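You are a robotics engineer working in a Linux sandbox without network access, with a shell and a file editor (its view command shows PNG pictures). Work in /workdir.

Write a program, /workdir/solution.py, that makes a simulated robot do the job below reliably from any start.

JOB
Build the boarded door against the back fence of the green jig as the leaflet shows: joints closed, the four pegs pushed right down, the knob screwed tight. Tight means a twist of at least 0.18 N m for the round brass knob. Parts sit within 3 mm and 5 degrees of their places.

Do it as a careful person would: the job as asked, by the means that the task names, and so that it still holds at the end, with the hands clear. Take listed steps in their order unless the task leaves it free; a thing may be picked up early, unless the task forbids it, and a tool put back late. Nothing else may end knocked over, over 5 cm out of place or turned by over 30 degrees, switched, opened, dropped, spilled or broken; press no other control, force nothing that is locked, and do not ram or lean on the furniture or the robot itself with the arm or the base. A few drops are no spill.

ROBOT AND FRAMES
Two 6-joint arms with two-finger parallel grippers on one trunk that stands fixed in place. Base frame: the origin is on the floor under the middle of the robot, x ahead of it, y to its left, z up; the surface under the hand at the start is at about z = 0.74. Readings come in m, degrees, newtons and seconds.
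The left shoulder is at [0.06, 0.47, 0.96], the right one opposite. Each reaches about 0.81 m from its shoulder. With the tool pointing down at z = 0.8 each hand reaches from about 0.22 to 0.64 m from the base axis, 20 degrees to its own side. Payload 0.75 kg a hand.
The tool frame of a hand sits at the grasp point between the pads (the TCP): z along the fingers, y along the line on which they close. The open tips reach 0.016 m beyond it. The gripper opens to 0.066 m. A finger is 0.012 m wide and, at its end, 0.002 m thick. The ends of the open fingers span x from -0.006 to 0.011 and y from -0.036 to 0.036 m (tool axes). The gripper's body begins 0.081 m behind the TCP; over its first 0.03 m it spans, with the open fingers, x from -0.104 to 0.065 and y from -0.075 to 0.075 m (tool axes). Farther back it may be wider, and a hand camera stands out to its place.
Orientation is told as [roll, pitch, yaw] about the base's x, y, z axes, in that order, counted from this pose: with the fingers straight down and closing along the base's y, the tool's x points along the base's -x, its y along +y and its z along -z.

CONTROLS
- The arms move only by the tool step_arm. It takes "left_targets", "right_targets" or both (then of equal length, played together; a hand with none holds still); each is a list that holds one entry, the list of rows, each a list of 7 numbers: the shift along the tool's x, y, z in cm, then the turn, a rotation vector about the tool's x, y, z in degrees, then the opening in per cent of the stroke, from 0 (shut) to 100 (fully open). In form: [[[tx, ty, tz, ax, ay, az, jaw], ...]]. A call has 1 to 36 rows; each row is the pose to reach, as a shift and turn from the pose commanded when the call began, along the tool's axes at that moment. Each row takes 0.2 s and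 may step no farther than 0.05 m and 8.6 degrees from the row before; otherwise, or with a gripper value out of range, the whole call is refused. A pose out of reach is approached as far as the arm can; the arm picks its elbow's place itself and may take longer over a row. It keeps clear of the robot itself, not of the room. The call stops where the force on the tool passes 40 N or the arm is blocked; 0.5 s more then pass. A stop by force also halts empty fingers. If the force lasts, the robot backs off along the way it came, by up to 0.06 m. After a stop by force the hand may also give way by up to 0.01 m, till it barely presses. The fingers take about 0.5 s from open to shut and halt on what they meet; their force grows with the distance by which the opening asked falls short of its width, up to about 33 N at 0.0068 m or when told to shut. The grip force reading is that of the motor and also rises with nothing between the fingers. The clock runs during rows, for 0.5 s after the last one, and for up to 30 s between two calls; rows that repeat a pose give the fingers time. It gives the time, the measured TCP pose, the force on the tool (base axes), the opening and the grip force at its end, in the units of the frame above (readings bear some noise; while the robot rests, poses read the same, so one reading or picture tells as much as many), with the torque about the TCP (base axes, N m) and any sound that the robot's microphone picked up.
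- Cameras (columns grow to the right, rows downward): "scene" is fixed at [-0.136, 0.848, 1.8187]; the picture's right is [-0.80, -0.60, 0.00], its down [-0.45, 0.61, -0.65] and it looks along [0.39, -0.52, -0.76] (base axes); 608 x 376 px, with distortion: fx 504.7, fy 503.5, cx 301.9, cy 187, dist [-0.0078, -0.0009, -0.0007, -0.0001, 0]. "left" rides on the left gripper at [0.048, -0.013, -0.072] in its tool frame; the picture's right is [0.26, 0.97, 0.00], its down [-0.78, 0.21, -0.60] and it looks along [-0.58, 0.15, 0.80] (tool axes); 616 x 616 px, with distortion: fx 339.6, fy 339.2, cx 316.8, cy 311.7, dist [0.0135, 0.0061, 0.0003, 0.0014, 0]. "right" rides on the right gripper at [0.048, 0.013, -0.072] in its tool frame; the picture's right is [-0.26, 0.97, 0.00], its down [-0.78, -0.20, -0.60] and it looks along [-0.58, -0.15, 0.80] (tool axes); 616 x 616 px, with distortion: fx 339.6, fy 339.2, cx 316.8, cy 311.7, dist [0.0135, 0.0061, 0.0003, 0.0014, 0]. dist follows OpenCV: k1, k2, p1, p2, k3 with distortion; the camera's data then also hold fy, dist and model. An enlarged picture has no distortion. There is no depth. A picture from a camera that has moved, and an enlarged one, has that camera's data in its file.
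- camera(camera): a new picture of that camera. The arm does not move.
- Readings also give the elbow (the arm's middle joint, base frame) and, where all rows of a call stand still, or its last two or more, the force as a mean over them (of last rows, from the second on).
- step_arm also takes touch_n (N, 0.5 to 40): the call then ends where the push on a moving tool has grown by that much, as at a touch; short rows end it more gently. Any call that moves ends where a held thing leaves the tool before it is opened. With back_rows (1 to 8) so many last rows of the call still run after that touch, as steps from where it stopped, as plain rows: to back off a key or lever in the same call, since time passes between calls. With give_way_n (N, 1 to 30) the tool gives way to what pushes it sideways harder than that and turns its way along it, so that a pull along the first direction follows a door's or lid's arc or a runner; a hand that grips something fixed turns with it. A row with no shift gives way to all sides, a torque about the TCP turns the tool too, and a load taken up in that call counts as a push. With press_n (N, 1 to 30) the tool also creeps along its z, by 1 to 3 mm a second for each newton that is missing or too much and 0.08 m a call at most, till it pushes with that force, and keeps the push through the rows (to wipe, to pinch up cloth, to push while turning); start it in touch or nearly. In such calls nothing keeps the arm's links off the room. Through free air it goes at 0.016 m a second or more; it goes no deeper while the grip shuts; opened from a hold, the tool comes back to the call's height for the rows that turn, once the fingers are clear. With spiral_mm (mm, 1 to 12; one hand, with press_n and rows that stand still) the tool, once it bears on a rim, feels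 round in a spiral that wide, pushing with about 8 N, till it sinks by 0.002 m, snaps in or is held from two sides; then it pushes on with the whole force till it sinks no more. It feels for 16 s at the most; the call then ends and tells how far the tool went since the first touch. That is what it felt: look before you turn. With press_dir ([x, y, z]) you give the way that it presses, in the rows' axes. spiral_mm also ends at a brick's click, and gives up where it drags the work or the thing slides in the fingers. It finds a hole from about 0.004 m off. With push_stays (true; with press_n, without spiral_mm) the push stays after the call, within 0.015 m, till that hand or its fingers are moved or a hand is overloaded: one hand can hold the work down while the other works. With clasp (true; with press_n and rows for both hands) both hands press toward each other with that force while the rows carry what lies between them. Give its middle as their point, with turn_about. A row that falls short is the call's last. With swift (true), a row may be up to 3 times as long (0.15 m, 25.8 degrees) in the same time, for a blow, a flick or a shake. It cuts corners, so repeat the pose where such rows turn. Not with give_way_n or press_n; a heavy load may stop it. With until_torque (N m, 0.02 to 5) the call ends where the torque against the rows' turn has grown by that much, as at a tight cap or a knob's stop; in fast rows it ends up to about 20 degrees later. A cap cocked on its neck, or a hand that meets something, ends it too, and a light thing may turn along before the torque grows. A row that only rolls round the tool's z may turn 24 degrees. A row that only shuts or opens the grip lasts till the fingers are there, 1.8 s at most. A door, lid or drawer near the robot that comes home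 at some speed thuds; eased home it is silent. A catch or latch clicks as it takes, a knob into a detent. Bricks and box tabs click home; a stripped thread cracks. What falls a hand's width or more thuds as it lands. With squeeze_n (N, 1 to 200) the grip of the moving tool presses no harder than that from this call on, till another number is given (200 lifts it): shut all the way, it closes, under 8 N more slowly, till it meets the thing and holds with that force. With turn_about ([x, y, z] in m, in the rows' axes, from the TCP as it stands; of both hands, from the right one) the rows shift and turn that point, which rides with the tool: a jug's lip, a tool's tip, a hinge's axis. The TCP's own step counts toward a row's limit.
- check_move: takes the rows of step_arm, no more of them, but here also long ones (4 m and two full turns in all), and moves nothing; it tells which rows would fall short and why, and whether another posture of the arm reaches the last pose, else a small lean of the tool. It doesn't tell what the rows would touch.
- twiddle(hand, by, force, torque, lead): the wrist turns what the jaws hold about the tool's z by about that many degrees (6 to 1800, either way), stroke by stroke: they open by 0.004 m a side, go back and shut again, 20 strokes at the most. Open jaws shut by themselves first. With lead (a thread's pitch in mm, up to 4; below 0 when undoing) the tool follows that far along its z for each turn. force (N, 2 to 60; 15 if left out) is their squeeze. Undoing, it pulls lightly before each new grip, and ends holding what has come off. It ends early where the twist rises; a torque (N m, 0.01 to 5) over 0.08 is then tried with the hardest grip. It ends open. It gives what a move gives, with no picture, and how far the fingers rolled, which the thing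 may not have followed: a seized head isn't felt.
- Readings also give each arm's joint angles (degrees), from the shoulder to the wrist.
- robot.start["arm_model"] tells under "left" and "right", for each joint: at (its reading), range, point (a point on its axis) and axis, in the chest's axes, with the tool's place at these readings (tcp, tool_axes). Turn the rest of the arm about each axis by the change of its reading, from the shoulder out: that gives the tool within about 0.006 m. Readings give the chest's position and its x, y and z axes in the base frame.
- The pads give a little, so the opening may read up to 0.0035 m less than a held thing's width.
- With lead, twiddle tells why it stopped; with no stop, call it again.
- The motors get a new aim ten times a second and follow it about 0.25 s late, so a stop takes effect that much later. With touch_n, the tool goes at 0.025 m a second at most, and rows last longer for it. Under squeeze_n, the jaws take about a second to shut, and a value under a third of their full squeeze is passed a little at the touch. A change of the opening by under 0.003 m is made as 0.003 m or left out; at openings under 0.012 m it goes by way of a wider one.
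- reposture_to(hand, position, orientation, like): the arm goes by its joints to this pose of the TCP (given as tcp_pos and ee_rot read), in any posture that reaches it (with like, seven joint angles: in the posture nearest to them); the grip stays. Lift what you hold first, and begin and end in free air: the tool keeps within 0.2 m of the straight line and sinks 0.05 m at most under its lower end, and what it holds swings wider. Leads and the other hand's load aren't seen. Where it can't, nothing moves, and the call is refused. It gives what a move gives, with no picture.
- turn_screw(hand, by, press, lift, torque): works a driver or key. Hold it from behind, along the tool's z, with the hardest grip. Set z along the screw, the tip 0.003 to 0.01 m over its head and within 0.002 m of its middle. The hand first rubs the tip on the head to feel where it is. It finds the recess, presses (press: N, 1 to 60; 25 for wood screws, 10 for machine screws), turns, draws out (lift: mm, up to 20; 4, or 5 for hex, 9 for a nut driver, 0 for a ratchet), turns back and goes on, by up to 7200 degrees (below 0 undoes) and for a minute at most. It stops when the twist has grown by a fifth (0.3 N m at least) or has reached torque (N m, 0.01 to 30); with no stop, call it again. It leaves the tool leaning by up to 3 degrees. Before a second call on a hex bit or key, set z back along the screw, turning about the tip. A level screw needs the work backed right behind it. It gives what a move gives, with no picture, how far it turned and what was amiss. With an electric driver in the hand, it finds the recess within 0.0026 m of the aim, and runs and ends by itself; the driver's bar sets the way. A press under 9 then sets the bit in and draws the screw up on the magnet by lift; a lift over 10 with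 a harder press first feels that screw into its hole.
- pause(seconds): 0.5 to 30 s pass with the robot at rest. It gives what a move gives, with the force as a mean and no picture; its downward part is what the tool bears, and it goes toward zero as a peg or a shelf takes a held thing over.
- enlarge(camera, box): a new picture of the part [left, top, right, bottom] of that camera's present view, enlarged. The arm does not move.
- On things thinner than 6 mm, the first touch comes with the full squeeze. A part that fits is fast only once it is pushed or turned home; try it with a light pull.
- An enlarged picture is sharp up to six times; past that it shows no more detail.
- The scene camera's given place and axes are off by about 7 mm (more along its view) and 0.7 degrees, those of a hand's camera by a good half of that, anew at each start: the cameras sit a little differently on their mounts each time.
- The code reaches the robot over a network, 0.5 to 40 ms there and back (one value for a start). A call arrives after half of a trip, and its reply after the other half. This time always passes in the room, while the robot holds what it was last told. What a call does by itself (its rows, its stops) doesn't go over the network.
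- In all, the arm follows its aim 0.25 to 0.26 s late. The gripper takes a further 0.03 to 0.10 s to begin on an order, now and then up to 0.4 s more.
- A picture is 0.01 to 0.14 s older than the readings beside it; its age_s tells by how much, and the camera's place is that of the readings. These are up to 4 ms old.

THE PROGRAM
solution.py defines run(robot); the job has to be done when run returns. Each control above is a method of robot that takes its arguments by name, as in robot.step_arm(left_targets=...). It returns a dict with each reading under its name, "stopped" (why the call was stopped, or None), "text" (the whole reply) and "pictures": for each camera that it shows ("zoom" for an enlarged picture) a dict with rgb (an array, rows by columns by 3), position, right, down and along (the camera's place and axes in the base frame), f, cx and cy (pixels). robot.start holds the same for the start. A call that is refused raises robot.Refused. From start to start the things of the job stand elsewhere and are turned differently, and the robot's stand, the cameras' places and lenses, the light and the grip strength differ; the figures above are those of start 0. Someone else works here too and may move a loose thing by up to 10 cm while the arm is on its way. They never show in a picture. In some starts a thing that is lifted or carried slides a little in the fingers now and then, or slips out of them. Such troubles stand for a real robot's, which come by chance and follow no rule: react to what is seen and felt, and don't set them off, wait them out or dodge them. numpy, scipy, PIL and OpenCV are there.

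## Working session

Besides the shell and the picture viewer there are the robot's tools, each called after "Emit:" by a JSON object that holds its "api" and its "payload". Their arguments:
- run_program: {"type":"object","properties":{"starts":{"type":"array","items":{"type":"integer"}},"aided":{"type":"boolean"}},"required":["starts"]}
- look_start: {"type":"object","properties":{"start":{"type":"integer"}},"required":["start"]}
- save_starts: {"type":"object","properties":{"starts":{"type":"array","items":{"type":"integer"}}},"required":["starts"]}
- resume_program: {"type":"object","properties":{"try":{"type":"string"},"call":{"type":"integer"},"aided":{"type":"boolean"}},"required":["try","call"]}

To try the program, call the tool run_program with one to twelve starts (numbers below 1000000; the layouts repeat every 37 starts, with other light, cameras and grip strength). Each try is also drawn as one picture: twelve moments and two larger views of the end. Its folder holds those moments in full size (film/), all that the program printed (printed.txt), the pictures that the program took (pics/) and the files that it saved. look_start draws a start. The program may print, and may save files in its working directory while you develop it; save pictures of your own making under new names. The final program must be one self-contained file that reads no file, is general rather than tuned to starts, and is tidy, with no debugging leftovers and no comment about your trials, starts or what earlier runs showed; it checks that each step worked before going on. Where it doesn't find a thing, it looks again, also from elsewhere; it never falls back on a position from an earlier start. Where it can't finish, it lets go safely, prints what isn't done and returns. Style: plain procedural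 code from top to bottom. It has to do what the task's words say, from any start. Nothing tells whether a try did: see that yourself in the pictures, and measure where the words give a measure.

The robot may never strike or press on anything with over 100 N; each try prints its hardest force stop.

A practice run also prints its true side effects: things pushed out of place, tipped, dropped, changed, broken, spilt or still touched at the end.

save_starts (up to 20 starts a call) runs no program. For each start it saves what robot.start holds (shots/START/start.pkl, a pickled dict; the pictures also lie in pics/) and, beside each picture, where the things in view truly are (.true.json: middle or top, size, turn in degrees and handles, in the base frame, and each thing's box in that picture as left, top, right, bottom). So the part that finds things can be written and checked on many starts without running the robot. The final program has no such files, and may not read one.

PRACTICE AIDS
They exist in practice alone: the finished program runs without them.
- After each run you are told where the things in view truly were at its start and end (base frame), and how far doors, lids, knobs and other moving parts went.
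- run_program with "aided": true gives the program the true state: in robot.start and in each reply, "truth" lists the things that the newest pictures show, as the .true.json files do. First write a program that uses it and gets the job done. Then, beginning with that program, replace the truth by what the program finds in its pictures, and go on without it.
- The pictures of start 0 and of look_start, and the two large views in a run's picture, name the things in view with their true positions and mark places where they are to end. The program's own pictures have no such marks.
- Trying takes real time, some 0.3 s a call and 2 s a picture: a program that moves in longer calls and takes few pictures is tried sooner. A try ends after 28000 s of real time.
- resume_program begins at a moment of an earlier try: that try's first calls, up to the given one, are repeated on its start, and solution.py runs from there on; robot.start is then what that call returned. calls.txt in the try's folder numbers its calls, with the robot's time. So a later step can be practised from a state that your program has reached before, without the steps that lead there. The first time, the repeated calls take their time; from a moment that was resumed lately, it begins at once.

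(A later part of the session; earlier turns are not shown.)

```bash
cd /workdir; ls; ls dev runs; wc -l dev/*.py; cat dev/base0.py dev/kin0.py
```

```text
dev
pics
runs
shots
solution.py
start0
dev:
a2.py
a3.py
a4.py
a5.py
a6.py
a7.py
a8.py
ba.pkl
base0.py
e1.py
e2.py
e3.py
e4.py
jigs.pkl
kin0.py
sheet.py
vis0.py

runs:
002_start0
003_start0
004_start0
005_start0
006_start1
006_start10
006_start11
006_start13
006_start16
006_start18
006_start19
006_start2
006_start3
006_start5
006_start6
006_start7
   15 dev/a2.py
    7 dev/a3.py
   53 dev/a4.py
   30 dev/a5.py
   16 dev/a6.py
   24 dev/a7.py
   77 dev/a8.py
   36 dev/base0.py
   34 dev/e1.py
   26 dev/e2.py
   29 dev/e3.py
   36 dev/e4.py
   25 dev/kin0.py
   15 dev/sheet.py
  135 dev/vis0.py
  558 total
import numpy as np, pickle, time, os
from scipy.spatial.transform import Rotation as Rot
R0 = np.diag([-1., 1., -1.])
def rpy(r,p,y): return Rot.from_euler('xyz',[r,p,y],degrees=True).as_matrix() @ R0
S = {}
LOG=[]
def note(r):
    S['last']=r
    return r
def meas(h):
    r=S['last']; return np.array(r[h+'_tcp_pos']), rpy(*r[h+'_ee_rot'])
def init(robot):
    S['robot']=robot; note(robot.start)
    for h in('left','right'):
        S[h]=meas(h); S[h+'jaw']=100
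def rows_to(h,p,R,jaw,step=0.04,ang=8.0,n=None):
    p0,Rc=S[h]
    d=Rc.T@(np.array(p)-p0); w=Rot.from_matrix(Rc.T@R).as_rotvec(degrees=True)
    if n is None: n=int(max(1,np.ceil(np.linalg.norm(d)/step),np.ceil(np.linalg.norm(w)/ang)))
    return [[*map(float,d*100*k/n),*map(float,w*k/n),float(jaw)] for k in range(1,n+1)]
def go(h,p,R,jaw=None,hold=0,step=0.04,n=None,**kw):
    if jaw is None: jaw=S[h+'jaw']
    rows=rows_to(h,p,R,jaw,step,n=n)
    rows+= [rows[-1]]*hold
    t=time.time()
    r=note(S['robot'].step_arm(**{h+'_targets':[rows]},**kw))
    S[h]=(np.array(p,float),R); S[h+'jaw']=jaw
    pm,Rm=meas(h)
    print(h,'cmd',np.round(p,4),'err mm',np.round((pm-p)*1e3,1),'rot',np.round(Rot.from_matrix(Rm@R.T).as_rotvec(degrees=True),1),'F',r[h+'_contact_force'],'M',r[h+'_moment'],'op',r[h+'_opening'],r['stopped'],list(r['pictures'] or []),'%.1fs'%(time.time()-t))
    return r
def proj(c,P):
    d=np.array(P)-c['position']
    return np.array([c['cx']+c['f']*(d@c['right'])/(d@c['along']), c['cy']+c['f']*(d@c['down'])/(d@c['along'])])
def zoom(h,c,P,w):
    u,v=np.clip(proj(c,P),w/2,616-w/2)
    return S['robot'].enlarge(camera=h,box=[int(u-w/2),int(v-w/2),int(u+w/2),int(v+w/2)])
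L1=np.hypot(0.3,0.05955); A1=np.arctan2(0.05955,0.3); L2=0.3; L3=0.1997
def rx(a): c,s=np.cos(a),np.sin(a); return np.array([[1,0,0],[0,c,-s],[0,s,c]])
def ry(a): c,s=np.cos(a),np.sin(a); return np.array([[c,0,s],[0,1,0],[-s,0,c]])
def rz(a): c,s=np.cos(a),np.sin(a); return np.array([[c,-s,0],[s,c,0],[0,0,1]])
SH={'left':np.array([0.06,0.47,0.96]),'right':np.array([0.06,-0.47,0.96])}
def fk(h,q):
    # own convention: q0 azimuth, q1 upper arm from vertical, q2 elbow, q3 roll, q4 pitch, q5 roll; z along the link
    R=rz(q[0])@ry(q[1]); e=SH[h]+R@np.array([0.05955,0,0.3])
    R=R@ry(q[2]); w=e+L2*R[:,2]
    R=R@rz(q[3])@ry(q[4])@rz(q[5])
    return w+L3*R[:,2],R
def ik(h,p,R,ref=None):
    w=np.array(p)-L3*R[:,2]-SH[h]
    q0=np.arctan2(w[1],w[0]); r=np.hypot(w[0],w[1]); d=np.hypot(r,w[2])
    if d>L1+L2: return None
    a=np.arccos((L1*L1+d*d-L2*L2)/(2*L1*d)); b=np.arccos((L1*L1+L2*L2-d*d)/(2*L1*L2))
    q1=np.arctan2(r,w[2])-a-A1; q2=np.pi-b+A1
    M=(rz(q0)@ry(q1+q2)).T@R
    q4=np.arccos(np.clip(M[2,2],-1,1)); q3=np.arctan2(M[1,2],M[0,2]); q5=np.arctan2(M[2,1],-M[2,0])
    return np.array([q0,q1,q2,q3,q4,q5])
CAMP={'left':np.array([0.048,-0.013,-0.072]),'right':np.array([0.048,0.013,-0.072])}
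def camR(h):
    s=1 if h=='left' else -1
    M=np.array([[0.26*s,0.97,0],[-0.78,0.21*s,-0.6],[-0.58,0.15*s,0.8]]).T
    u,_,v=np.linalg.svd(M); return u@v
```

```bash
cd /workdir; cat dev/vis0.py; cat dev/e4.py
```

```text
import cv2
def pose(x,y,z,yaw):
    T=np.eye(4); T[:3,:3]=rz(yaw); T[:3,3]=x,y,z; return T
def rect(x0,x1,y0,y1): return [(x0,y0),(x1,y0),(x1,y1),(x0,y1)]
def prism(poly,z0,z1):
    P=np.array(poly,float); E=np.roll(P,-1,0)-P
    n=np.c_[E[:,1],-E[:,0],np.zeros(len(P))]; n/=np.linalg.norm(n,axis=1)[:,None]
    d=(n[:,:2]*P).sum(1)
    if (n[:,:2]@P.mean(0)-d).max()>0: n,d=-n,-d
    return np.r_[n,[[0,0,1],[0,0,-1]]],np.r_[d,z1,-z0]
def loop(poly,z,closed=True):
    n=len(poly); return [((*poly[i],z),(*poly[(i+1)%n],z)) for i in range(n if closed else n-1)]
def ring(x,y,r,n=16): return [(x+r*np.cos(a),y+r*np.sin(a)) for a in np.arange(n)*2*np.pi/n]
def uprights(poly,z0,z1): return [((*p,z0),(*p,z1)) for p in poly]
def model(solids,segs,circles=(),counts=None):
    P=[];T=[];C=[]
    for i,(a,b) in enumerate(segs):
        a,b=np.array(a,float),np.array(b,float); l=np.linalg.norm(b-a); n=max(1,int(l/3)) if counts is None else counts[i]
        C.append(n); P.append(a+(b-a)*((np.arange(n)+.5)/n)[:,None]); T.append(np.tile((b-a)/l,(n,1)))
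    for x,y,z,r in circles:
        a=np.arange(16)*np.pi/8
        P.append(np.c_[x+r*np.cos(a),y+r*np.sin(a),z+0*a]); T.append(np.c_[-np.sin(a),np.cos(a),0*a])
    return dict(solids=[(n,d/1e3) for n,d in solids],pts=np.vstack(P)/1e3,tans=np.vstack(T),counts=C,segs=segs)
G=dict(hx=110,hy=0,hr=5.3,mw=13,mh=5,tw=12,th=3.5,ty=75,tr=5.5,gh=3.5,gd=7,rb=60,bb=90,bz0=7,bz1=13,bc=2,
       jt=8,jfront=-280,jback=20,jw=151,fw=131,fo=151,fl=-125,fc=-105,fcw=137,sh=12,bh=20,bt=20,bw=151,sx0=-15,sx1=-100,sy=141,by=120)
def stile(g=G,c=None):
    b=rect(-130,130,-20,20); s=loop(b,20)+loop(b,0)+uprights(b,0,20)
    for x in(-g['hx'],g['hx']):
        m=rect(x-g['mw'],x+g['mw'],10-g['mh'],10+g['mh']); s+=[((m[i][0],-20,m[i][1]),(m[i-1][0],-20,m[i-1][1])) for i in range(4)]
    return model([prism(b,0,20)],s,[(x,g['hy'],20,g['hr']) for x in(-g['hx'],g['hx'])],c)
def rail(g=G,c=None):
    L=g['rb']; b=rect(-20,20,-L,L); z0,z1=10-g['gh'],10+g['gh']
    s=loop(b,20)+loop(b,0)+uprights([b[0],b[3]],0,20)+uprights(b[1:3],0,z0)+uprights(b[1:3],z1,20)+[((20,-L,z),(20,L,z)) for z in(z0,z1)]
    so=[prism(b,0,20)]; w=g['tw']
    for e in(-1,1):
        t=[(-w,e*L),(-w,e*87),(-w+3,e*90),(w-3,e*90),(w,e*87),(w,e*L)]
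        so.append(prism(t,10-g['th'],10+g['th'])); s+=loop(t,10+g['th'])+loop(t,10-g['th'],False)
    return model(so,s,[(0,e*g['ty'],10+g['th'],g['tr']) for e in(-1,1)],c)
def board(g=G,c=None):
    L=g['bb'];k=g['bc']; b=rect(-L,L,-20,20); t=rect(-96,96,-20,20)
    s=loop(b,0)+uprights(b,0,16-k)+[((-L,e*20,16-k),(L,e*20,16-k)) for e in(-1,1)]+loop(rect(-L,L,-20+k,20-k),16)
    s+=[((e*96,-17,z),(e*96,17,z)) for e in(-1,1) for z in(g['bz0'],g['bz1'])]
    return model([prism(b,0,16-k),prism(rect(-L,L,-20+k,20-k),0,16),prism(t,g['bz0'],g['bz1'])],s,[],c)
def jig(g=G,c=None):
    z=g['jt']; p=rect(g['jfront'],g['jback'],-g['jw'],g['jw']); f=rect(0,g['bt'],-g['bw'],g['bw'])
    so=[prism(p,0,z),prism(f,z,z+g['bh'])]
    s=loop(p,z)+loop(p,0)+loop(f,z+g['bh'])+[((0,-g['fw'],z),(0,g['fw'],z))]+uprights(f,z,z+g['bh'])
    ci=[]
    for e in(-1,1):
        q=[(0,e*g['fw']),(g['fc'],e*g['fw']),(g['fl'],e*g['fcw']),(g['fl'],e*g['fo']),(0,e*g['fo'])]
        so.append(prism(q,z,z+g['sh'])); s+=loop(q,z+g['sh'],False)+loop(q[:4],z,False)+uprights(q[2:4],z,z+g['sh'])
    return model(so,s,ci,c)
def campose(c):
    T=np.eye(4); M=np.c_[c['right'],c['down'],c['along']]; u,_,v=np.linalg.svd(M); T[:3,:3]=u@v; T[:3,3]=c['position']; return T
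def project(c,X):
    x=X[...,0]/X[...,2]; y=X[...,1]/X[...,2]
    if 'dist' in c:
        k1,k2,p1,p2,_=c['dist']; r=x*x+y*y; k=1+k1*r+k2*r*r
        x,y=x*k+2*p1*x*y+p2*(r+2*x*x),y*k+p1*(r+2*y*y)+2*p2*x*y
    return np.stack([c['f']*x+c['cx'],c.get('fy',c['f'])*y+c['cy']],-1)
def xf(T,P): return P@T[:3,:3].T+T[:3,3]
def inv(T):
    I=np.eye(4); I[:3,:3]=T[:3,:3].T; I[:3,3]=-T[:3,:3].T@T[:3,3]; return I
def hidden(eye,P,objs):
    hid=np.zeros(len(P),bool)
    for m,T in objs:
        I=inv(T); o=xf(I,eye); D=xf(I,P)-o
        for n,d in m['solids']:
            num=d-0.0002-n@o; den=D@n.T
            with np.errstate(divide='ignore',invalid='ignore'): t=num/den
            lo=np.where(den<0,t,0).max(1); hi=np.where(den>0,t,1).min(1)
            hid|=(np.maximum(lo,0)<np.minimum(hi,1))
    return hid
def fingermask(rgb):
    v=cv2.GaussianBlur(rgb,(0,0),1).astype(np.float32); mx=v.max(2)
    dark=((mx<62)&(mx-v.min(2)<16)).astype(np.uint8)
    dark=cv2.morphologyEx(dark,cv2.MORPH_OPEN,np.ones((7,7)))
    n,lab,st,_=cv2.connectedComponentsWithStats(dark)
    m=np.isin(lab,[i for i in range(1,n) if st[i,4]>3000]).astype(np.uint8)
    return cv2.dilate(m,np.ones((9,9)))>0
def overlay(c,Tc,objs,scale=2,col=(255,0,255)):
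    im=cv2.resize(c['rgb'],None,fx=scale,fy=scale,interpolation=cv2.INTER_CUBIC)
    for m,T in objs:
        P=xf(T,m['pts']); P=P[~hidden(Tc[:3,3],P,objs)]; X=xf(inv(Tc),P); X=X[X[:,2]>0.02]
        for u,v in (project(c,X)+.5)*scale-.5:
            if 0<u<im.shape[1] and 0<v<im.shape[0]: cv2.circle(im,(int(u*16),int(v*16)),12,col,-1,cv2.LINE_AA,4)
    return im
def prep(c):
    if 'gx' in c: return
    im=cv2.GaussianBlur(c['rgb'].astype(np.float32),(0,0),0.8)
    c['gx']=cv2.Sobel(im,cv2.CV_32F,1,0)/8; c['gy']=cv2.Sobel(im,cv2.CV_32F,0,1)/8
    c['mask']=fingermask(c['rgb']); c['gx'][c['mask']]=0; c['gy'][c['mask']]=0
def samples(c,Tc,objs,m,T,margin=3):
    P=xf(T,m['pts']); X=xf(inv(Tc),P); ok=X[:,2]>0.03
    X[~ok,2]=1; uv=project(c,X); H,W=c['mask'].shape
    ok&=(uv>margin).all(1)&(uv[:,0]<W-1-margin)&(uv[:,1]<H-1-margin)
    i=np.nonzero(ok)[0]; i=i[~c['mask'][uv[i,1].astype(int),uv[i,0].astype(int)]]
    i=i[~hidden(Tc[:3,3],P[i],objs)]
    t=project(c,xf(inv(Tc),P[i]+1e-3*m['tans'][i]@T[:3,:3].T))-uv[i]
    l=np.linalg.norm(t,axis=1); k=l>0.25*c['f']*1e-3/X[i,2]; t=t[k]/l[k,None]; i=i[k]
    return i,uv[i],np.c_[-t[:,1],t[:,0]]
def search(c,uv,n,R):
    s=np.arange(-R-1,R+1.1,0.5); t=np.c_[n[:,1],-n[:,0]]
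    g=0
    for k in(-1.5,0,1.5):
        q=(uv[:,None]+s[None,:,None]*n[:,None]+k*t[:,None]).astype(np.float32)
        gx=cv2.remap(c['gx'],q[...,0],q[...,1],cv2.INTER_LINEAR); gy=cv2.remap(c['gy'],q[...,0],q[...,1],cv2.INTER_LINEAR)
        g=g+(gx*n[:,None,:1]+gy*n[:,None,1:])/3
    g=np.linalg.norm(g,axis=2)
    a,b,d=g[:,:-2],g[:,1:-1],g[:,2:]
    sc=np.where((b>=a)&(b>d)&(b>1.5),np.sqrt(b)*np.exp(-.5*(s[1:-1]/(0.6*R))**2),0)
    j=sc.argmax(1); r=np.arange(len(uv)); a,b,d=a[r,j],b[r,j],d[r,j]
    off=s[1:-1][j]+0.25*(a-d)/np.minimum(a-2*b+d,-1e-6)
    return off,np.where(sc[r,j]>0,np.minimum(b/5,1),0)
def twist(d):
    T=np.eye(4); T[:3,:3]=Rot.from_rotvec(d[3:]).as_matrix(); T[:3,3]=d[:3]; return T
def coarse(c,Tc,objs,sig=np.array([.004,.004,.004,.04,.04,.04]),seed=0):
    rng=np.random.default_rng(seed)
    maps=[]
    for k in range(8):
        a=k*np.pi/8; g=np.linalg.norm(c['gx']*np.cos(a)+c['gy']*np.sin(a),axis=2); o=np.linalg.norm(-c['gx']*np.sin(a)+c['gy']*np.cos(a),axis=2)
        maps.append(np.minimum(np.maximum(g-2*o-1,0)/5,1))
    P=[];B=[]
    for m,T in objs:
        i,uv,n=samples(c,Tc,objs,m,T); P.append(xf(T,m['pts'][i])); B.append(np.round(np.arctan2(n[:,1],n[:,0])*8/np.pi).astype(int)%8)
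    P=np.vstack(P);B=np.concatenate(B); k=rng.permutation(len(P))[:400]; X=xf(inv(Tc),P[k]);B=B[k]
    D=rng.normal(size=(4000,6))*sig
    for bl,sh in((6,.35),(4,.2),(3,.12),(2,.07),(1.5,.04)):
        M=np.stack([cv2.GaussianBlur(cv2.dilate(m,np.ones((int(bl)//2*2+1,)*2)),(0,0),bl/2) for m in maps])
        Y=np.einsum('hij,hni->hnj',Rot.from_rotvec(D[:,3:]).as_matrix(),X[None]-D[:,None,:3])
        uv=np.clip(project(c,Y).round().astype(int),0,615)
        sc=M[B[None],uv[...,1],uv[...,0]].mean(1)-0.002*((D/sig)**2).sum(1)
        best=D[np.argsort(-sc)[:30]]
        D=np.repeat(best,50,0); D[len(best):]+=0; D=np.r_[best,D+rng.normal(size=D.shape)*sig*sh*rng.uniform(0.3,1.5,(len(D),1))]
    return Tc@twist(best[0])
def T4(p,R): T=np.eye(4); T[:3,:3]=R; T[:3,3]=p; return T
def jgo(goals,jaw=100,hold=1):
    q0={h:ik(h,*S[h]) for h in goals}; n=1
    while True:
        ok=True; P={}
        for h in goals:
            P[h]=[fk(h,q0[h]+(goals[h]-q0[h])*k/n) for k in range(n+1)]
            for a,b in zip(P[h],P[h][1:]):
                ok&=np.linalg.norm(a[0]-b[0])<0.048 and Rot.from_matrix(a[1].T@b[1]).magnitude()<np.radians(8.3)
        if ok: break
        n+=1
    for h in goals: P[h]+=[P[h][-1]]*hold
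    for k in range(0,n+hold,20):
        kw={}
        for h in goals:
            p0,Ra=P[h][k]; kw[h+'_targets']=[[[*map(float,Ra.T@(p-p0)*100),*map(float,Rot.from_matrix(Ra.T@R).as_rotvec(degrees=True)),jaw] for p,R in P[h][k+1:k+21]]]
        r=note(S['robot'].step_arm(**kw))
        if r['stopped']: print(r['stopped'])
    for h in goals: S[h]=P[h][-1]; S[h+'q']=goals[h]
def pic(h,tag='pic',box=None):
    r=S['robot'].camera(camera=h) if box is None else S['robot'].enlarge(camera=h,box=box)
    LOG.append(dict(h=h,tag=tag,box=box,qc=S[h+'q'],pic=r['pictures'][h if box is None else 'zoom'],r={k:v for k,v in S['last'].items() if k!='pictures'}))
def mq(h,p,o):
    s=1 if h=='left' else -1
    q=ik(h,np.array(p)*[1,s,1],rpy(o[0]*s,o[1],o[2]*s)); return q
VIEWS=[([0.40,0.52,1.0],(0,20,0)),([0.40,0.30,1.0],(0,20,0)),([0.38,0.12,1.0],(0,20,-15)),([0.40,0.12,0.92],(0,0,60)),([0.42,0.15,0.92],(-10,0,-90)),([0.52,0.30,1.0],(0,25,-170)),([0.52,0.48,1.0],(0,25,-150))]
def run(robot):
    init(robot)
    for h,s in (('left',1),('right',-1)):
        r=note(robot.reposture_to(hand=h,position=[0.32,0.5*s,1.02],orientation=[0,0,0])); S[h]=(np.array([0.32,0.5*s,1.02]),rpy(0,0,0))
        print(r[h+'_tcp_pos'],r[h+'_ee_rot'],r[h+'_joint angles'],r['stopped'],r['t'])
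    for h in('left','right'):
        for p,o in VIEWS:
            jgo({h:mq(h,p,o)}); pic(h)
        jgo({h:mq(h,[0.32,0.5,1.02],(0,0,0))})
    pickle.dump(dict(log=LOG,truth=robot.start.get('truth')),open('log.pkl','wb'))
```

```bash
cd /workdir; cat dev/sheet.py; cat dev/a8.py; cat > dev/v1.py <<'E'
import pickle,sys,cv2,numpy as np
for k in sys.argv[1:]:
    d=pickle.load(open(f'runs/006_start{k}/log.pkl','rb'))
    ims=[cv2.resize(e['pic']['rgb'][::-1,::-1],(400,400),interpolation=cv2.INTER_AREA) for e in d['log']]
    ims+= [np.zeros_like(ims[0])]*(15-len(ims))
    im=np.vstack([np.hstack(ims[i*5:i*5+5]) for i in range(3)])
    cv2.imwrite(f'/tmp/s{k}.png',im[...,::-1])
E
python3 dev/v1.py 1 18; python3 -c "
import json
d=json.load(open('/workdir/shots/1/pics/000_scene.true.json'))
print(json.dumps(d)[:3000])"
```

```text
import sys,glob
from PIL import Image, ImageDraw
def sheet(files,out,cols=3,size=616,rot=True):
    rows=(len(files)+cols-1)//cols
    W=Image.new('RGB',(size*cols,size*rows))
    for k,f in enumerate(files):
        im=Image.open(f).convert('RGB')
        if rot and im.size[0]==im.size[1]: im=im.rotate(180)
        im.thumbnail((size,size))
        ImageDraw.Draw(im).text((3,3),f.split('/')[-1],fill=(255,0,255))
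        W.paste(im,((k%cols)*size,(k//cols)*size))
    W.save(out)
if __name__=='__main__':
    out,cols,size=sys.argv[1],int(sys.argv[2]),int(sys.argv[3])
    sheet(sys.argv[4:],out,cols,size)
for f in('base0','kin0','vis0'): exec(open(f'dev/{f}.py').read())
from PIL import Image
from scipy.optimize import least_squares
from scipy.ndimage import map_coordinates
np.set_printoptions(precision=2,suppress=True,linewidth=160)
def T4(p,R): T=np.eye(4); T[:3,:3]=R; T[:3,3]=p; return T
V=[]
def sdf(c):
    v=cv2.GaussianBlur(c['rgb'],(0,0),.7).max(2)
    d=(v<85).astype(np.uint8); d=cv2.morphologyEx(d,cv2.MORPH_OPEN,np.ones((2,2)),anchor=(0,0)) if 0 else d
    return cv2.GaussianBlur(np.where(d>0,.5-cv2.distanceTransform(d,2,5),cv2.distanceTransform(1-d,2,5)-.5),(0,0),.7)
for e in pickle.load(open('runs/005_start0/log.pkl','rb')):
    if e['tag'] in('f','z') and e['r'][e['h']+'_opening']>0.005: V.append((int(e['h']=='right'),e['h'],e['r'][e['h']+'_opening'],e['pic'],sdf(e['pic'])))
n=2
for i in range(1,20):
    s=pickle.load(open(f'shots/{i}/start.pkl','rb'))
    for h in('left','right'): V.append((n,h,s[h+'_opening'],s['pictures'][h],sdf(s['pictures'][h]))); n+=1
# tip quad, quad at z=-24 : inner-front, inner-rear, outer-rear, outer-front
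def quad(f):
    xf0,xr0,yi0,t0,a,b,c,d,e,g,k=f
    return np.array([[xf0,yi0,16],[xr0,yi0,16],[xr0,yi0+t0,16],[xf0,yi0+t0,16]])/1e3,np.array([[a,b,-24],[c,d,-24],[e,g,-24],[a,k,-24]])/1e3
f0=np.array([-5,6,0,1.5,-17,3,20,3,20,12,12.])
def sil(f,op,eye,sel=None):
    A,B=quad(f); out=[]; S_=[]
    for s in(1,-1):
        a=(A+[0,op/2,0])*[1,s,1]; b=(B+[0,op/2,0])*[1,s,1]; cen=(a+b).mean(0)/2
        fr=[]
        for i in range(4):
            nn=np.cross(a[(i+1)%4]-b[i],b[(i+1)%4]-a[i]); nn*=np.sign(nn@((a[i]+b[i]+a[(i+1)%4]+b[(i+1)%4])/4-cen)); fr.append(nn@(eye-a[i])>0)
        ks=[(i,0) for i in range(4) if fr[i]!=fr[i-1]]+([(0,1)] if fr[0] else [])
        if sel is not None: ks=sel[len(S_)]
        S_.append(ks)
        for i,t in ks:
            w=np.linspace(.04,1 if i in(0,3) else .62,10)[:,None] if not t else np.linspace(.2,.8,4)[:,None]
            out.append(a[i]+(b[i]-a[i])*w if not t else a[0]+(a[1]-a[0])*w)
    return np.vstack(out),S_
def mount(h,m): return T4(CAMP[h]+m[:3]/1e3,camR(h)@Rot.from_rotvec(m[3:],degrees=True).as_matrix())
def r1(v,f,m,sel):
    M=mount(v[1],m); P,_=sil(f,v[2],M[:3,3],sel); uv=project(v[3],xf(inv(M),P))
    return map_coordinates(v[4],uv[:,::-1].T,order=1,mode='nearest')*339/v[3]['f']*((uv>0)&(uv<615)).all(1)

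m=np.zeros((n,6)); f=np.array([-3,7,0,.8,-13,2,18,3.8,21,8,12.]); sc=np.array([1.,0])
def meas1(v,f,m,R):
    M=mount(v[1],m); op=OPN(v[2]); P,sel=sil(f,op,M[:3,3]); c=v[3]; uv=project(c,xf(inv(M),P))
    ln=[4 if t else 10 for ks in sel for _,t in ks]; N=[];k=0
    for l in ln:
        t=uv[k+l-1]-uv[k]; t/=np.linalg.norm(t); N+=[[-t[1],t[0]]]*l; k+=l
    N=np.array(N); R=R*c['f']/339; s=np.arange(-R,R+.1,.25); q=uv[:,None]+s[None,:,None]*N[:,None]
    g=map_coordinates(c['v'],[q[...,1],q[...,0]],order=1,mode='nearest'); d=np.abs(g[:,8:]-g[:,:-8]); lo=np.minimum(g[:,8:],g[:,:-8])
    d=np.where(lo<90,d,0); j=(d*np.exp(-.5*(s[4:-4]/R*1.5)**2)).argmax(1); r=np.arange(len(j))
    W=np.array([d[a,max(b-6,0):b+7]**2@s[4:-4][max(b-6,0):b+7]/(1e-9+(d[a,max(b-6,0):b+7]**2).sum()) for a,b in zip(r,j)])
    return sel,uv+W[:,None]*N,N,(d[r,j]>25)*((uv>5)&(uv<610)).all(1)*339/c['f']
OPN=lambda o:o*sc[0]+sc[1]*1e-3*0
for v in V: v[3]['v']=cv2.GaussianBlur(v[3]['rgb'].astype(np.float32).mean(2),(0,0),.6)
for it,R in enumerate((25,15,10,6,4,3,3,3)):
    Ms=[meas1(v,f,m[v[0]],R) for v in V]
    def r2(v,f,mm,k,Mm):
        M=mount(v[1],mm); P,_=sil(f,v[2]*k,M[:3,3],Mm[0]); return ((project(v[3],xf(inv(M),P))-Mm[1])*Mm[2]).sum(1)*Mm[3]
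    for _ in range(3):
        N=12+6*n; A=np.zeros((N,N)); b=np.zeros(N); ee=[]
        for v,Mm in zip(V,Ms):
            r=r2(v,f,m[v[0]],sc[0],Mm); J=np.zeros((len(r),N)); ee.append(np.median(np.abs(r[Mm[3]>0])))
            if it>1:
                for k in range(11): J[:,k]=(r2(v,f+np.eye(11)[k]*1e-3,m[v[0]],sc[0],Mm)-r)/1e-3
                J[:,11]=(r2(v,f,m[v[0]],sc[0]+1e-5,Mm)-r)/1e-5
            for k in range(6): J[:,12+6*v[0]+k]=(r2(v,f,m[v[0]]+np.eye(6)[k]*1e-3,sc[0],Mm)-r)/1e-3
            w=1/(1+(r/(R/6))**2); A+=J.T@(J*w[:,None]); b-=J.T@(w*r)
        w=np.r_[np.ones(11)/100,1,np.tile(1/np.array([4,4,4,.3,.3,.3])**2,n)]*.5; A+=np.diag(w); b-=w*np.r_[f-f0,sc[0]-1,m.ravel()]
        x=np.linalg.solve(A,b); f=f+x[:11]; sc[0]+=x[11]; m+=x[12:].reshape(-1,6)
    print(f,sc[0],np.median(ee))
print(m[:2],m[2::2].mean(0),m[3::2].mean(0),m.std(0)); print(np.array(ee))
ims=[]
for k in(0,1,3,4,6,7,10,13,16,19,20,23):
    v=V[k]; im=np.ascontiguousarray((255*(v[3]['rgb']/255.)**.6).astype(np.uint8)); M=mount(v[1],m[v[0]])
    for u,w in project(v[3],xf(inv(M),sil(f,v[2]*sc[0],M[:3,3])[0])): cv2.circle(im,(int(u*16),int(w*16)),32,(255,0,255),-1,cv2.LINE_AA,4)
    ims.append(im[::-1,::-1][:500])
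Image.fromarray(np.vstack([np.hstack(ims[k:k+4]) for k in(0,4,8)])).resize((1848,1125)).save('pics/a.png')
{"time_s": 0.0, "things": [{"name": "plain stile", "centre": [0.508, 0.181, 0.75], "size": [0.26, 0.04, 0.02], "yaw": 3.0, "tilt": 0, "foot_top_z": [0.74, 0.76], "box": [211, 191, 316, 238]}, {"name": "studded stile", "centre": [0.459, -0.225, 0.758], "size": [0.26, 0.04, 0.035], "yaw": 177.0, "tilt": 0, "foot_top_z": [0.74, 0.775], "box": [302, 116, 385, 150]}, {"name": "door rail", "centre": [0.497, 0.258, 0.75], "size": [0.04, 0.18, 0.02], "yaw": -89.0, "tilt": 0, "foot_top_z": [0.74, 0.76], "box": [214, 220, 287, 255]}, {"name": "door rail", "centre": [0.451, -0.338, 0.75], "size": [0.04, 0.18, 0.02], "yaw": 81.0, "tilt": 0, "foot_top_z": [0.74, 0.76], "box": [332, 105, 384, 127]}, {"name": "pale door board", "centre": [0.424, 0.324, 0.748], "size": [0.192, 0.04, 0.016], "yaw": -5.0, "tilt": 0, "foot_top_z": [0.74, 0.756], "box": [222, 245, 308, 298]}, {"name": "dark door board", "centre": [0.455, 0.435, 0.748], "size": [0.192, 0.04, 0.016], "yaw": -174.0, "tilt": 0, "foot_top_z": [0.74, 0.756], "box": [172, 284, 271, 333]}, {"name": "pale door board", "centre": [0.44, -0.469, 0.748], "size": [0.192, 0.04, 0.016], "yaw": 144.0, "tilt": 0, "foot_top_z": [0.74, 0.756], "box": [360, 85, 385, 114]}, {"name": "walnut peg", "centre": [0.583, 0.326, 0.758], "size": [0.01, 0.01, 0.036], "yaw": 3.0, "tilt": 0, "foot_top_z": [0.74, 0.776], "box": [196, 235, 203, 248]}, {"name": "walnut peg", "centre": [0.669, 0.325, 0.764], "size": [0.01, 0.01, 0.036], "yaw": -73.0, "tilt": 0, "foot_top_z": [0.746, 0.782], "box": [165, 220, 171, 231]}, {"name": "walnut peg", "centre": [0.679, 0.292, 0.764], "size": [0.01, 0.01, 0.036], "yaw": -73.0, "tilt": 0, "foot_top_z": [0.746, 0.782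], "box": [170, 210, 177, 220]}, {"name": "walnut peg", "centre": [0.688, 0.26, 0.764], "size": [0.01, 0.01, 0.036], "yaw": -73.0, "tilt": 0, "foot_top_z": [0.746, 0.782], "box": [176, 200, 183, 210]}, {"name": "brass knob rose", "centre": [0.605, -0.355, 0.768], "size": [0.032, 0.032, 0.005], "yaw": -96.0, "tilt": 0, "foot_top_z": [0.766, 0.771], "box": [312, 95, 322, 101]}, {"name": "round brass knob", "centre": [0.598, -0.414, 0.781], "size": [0.028, 0.028, 0.03], "yaw": -96.0, "tilt": 0, "foot_top_z": [0.766, 0.796], "box": [322, 82, 330, 92]}, {"name": "knob block", "centre": [0.601, -0.385, 0.755], "size": [0.116, 0.048, 0.03], "yaw": -96.0, "tilt": 0, "foot_top_z": [0.74, 0.77], "box": [306, 88, 331, 110]}]}
```

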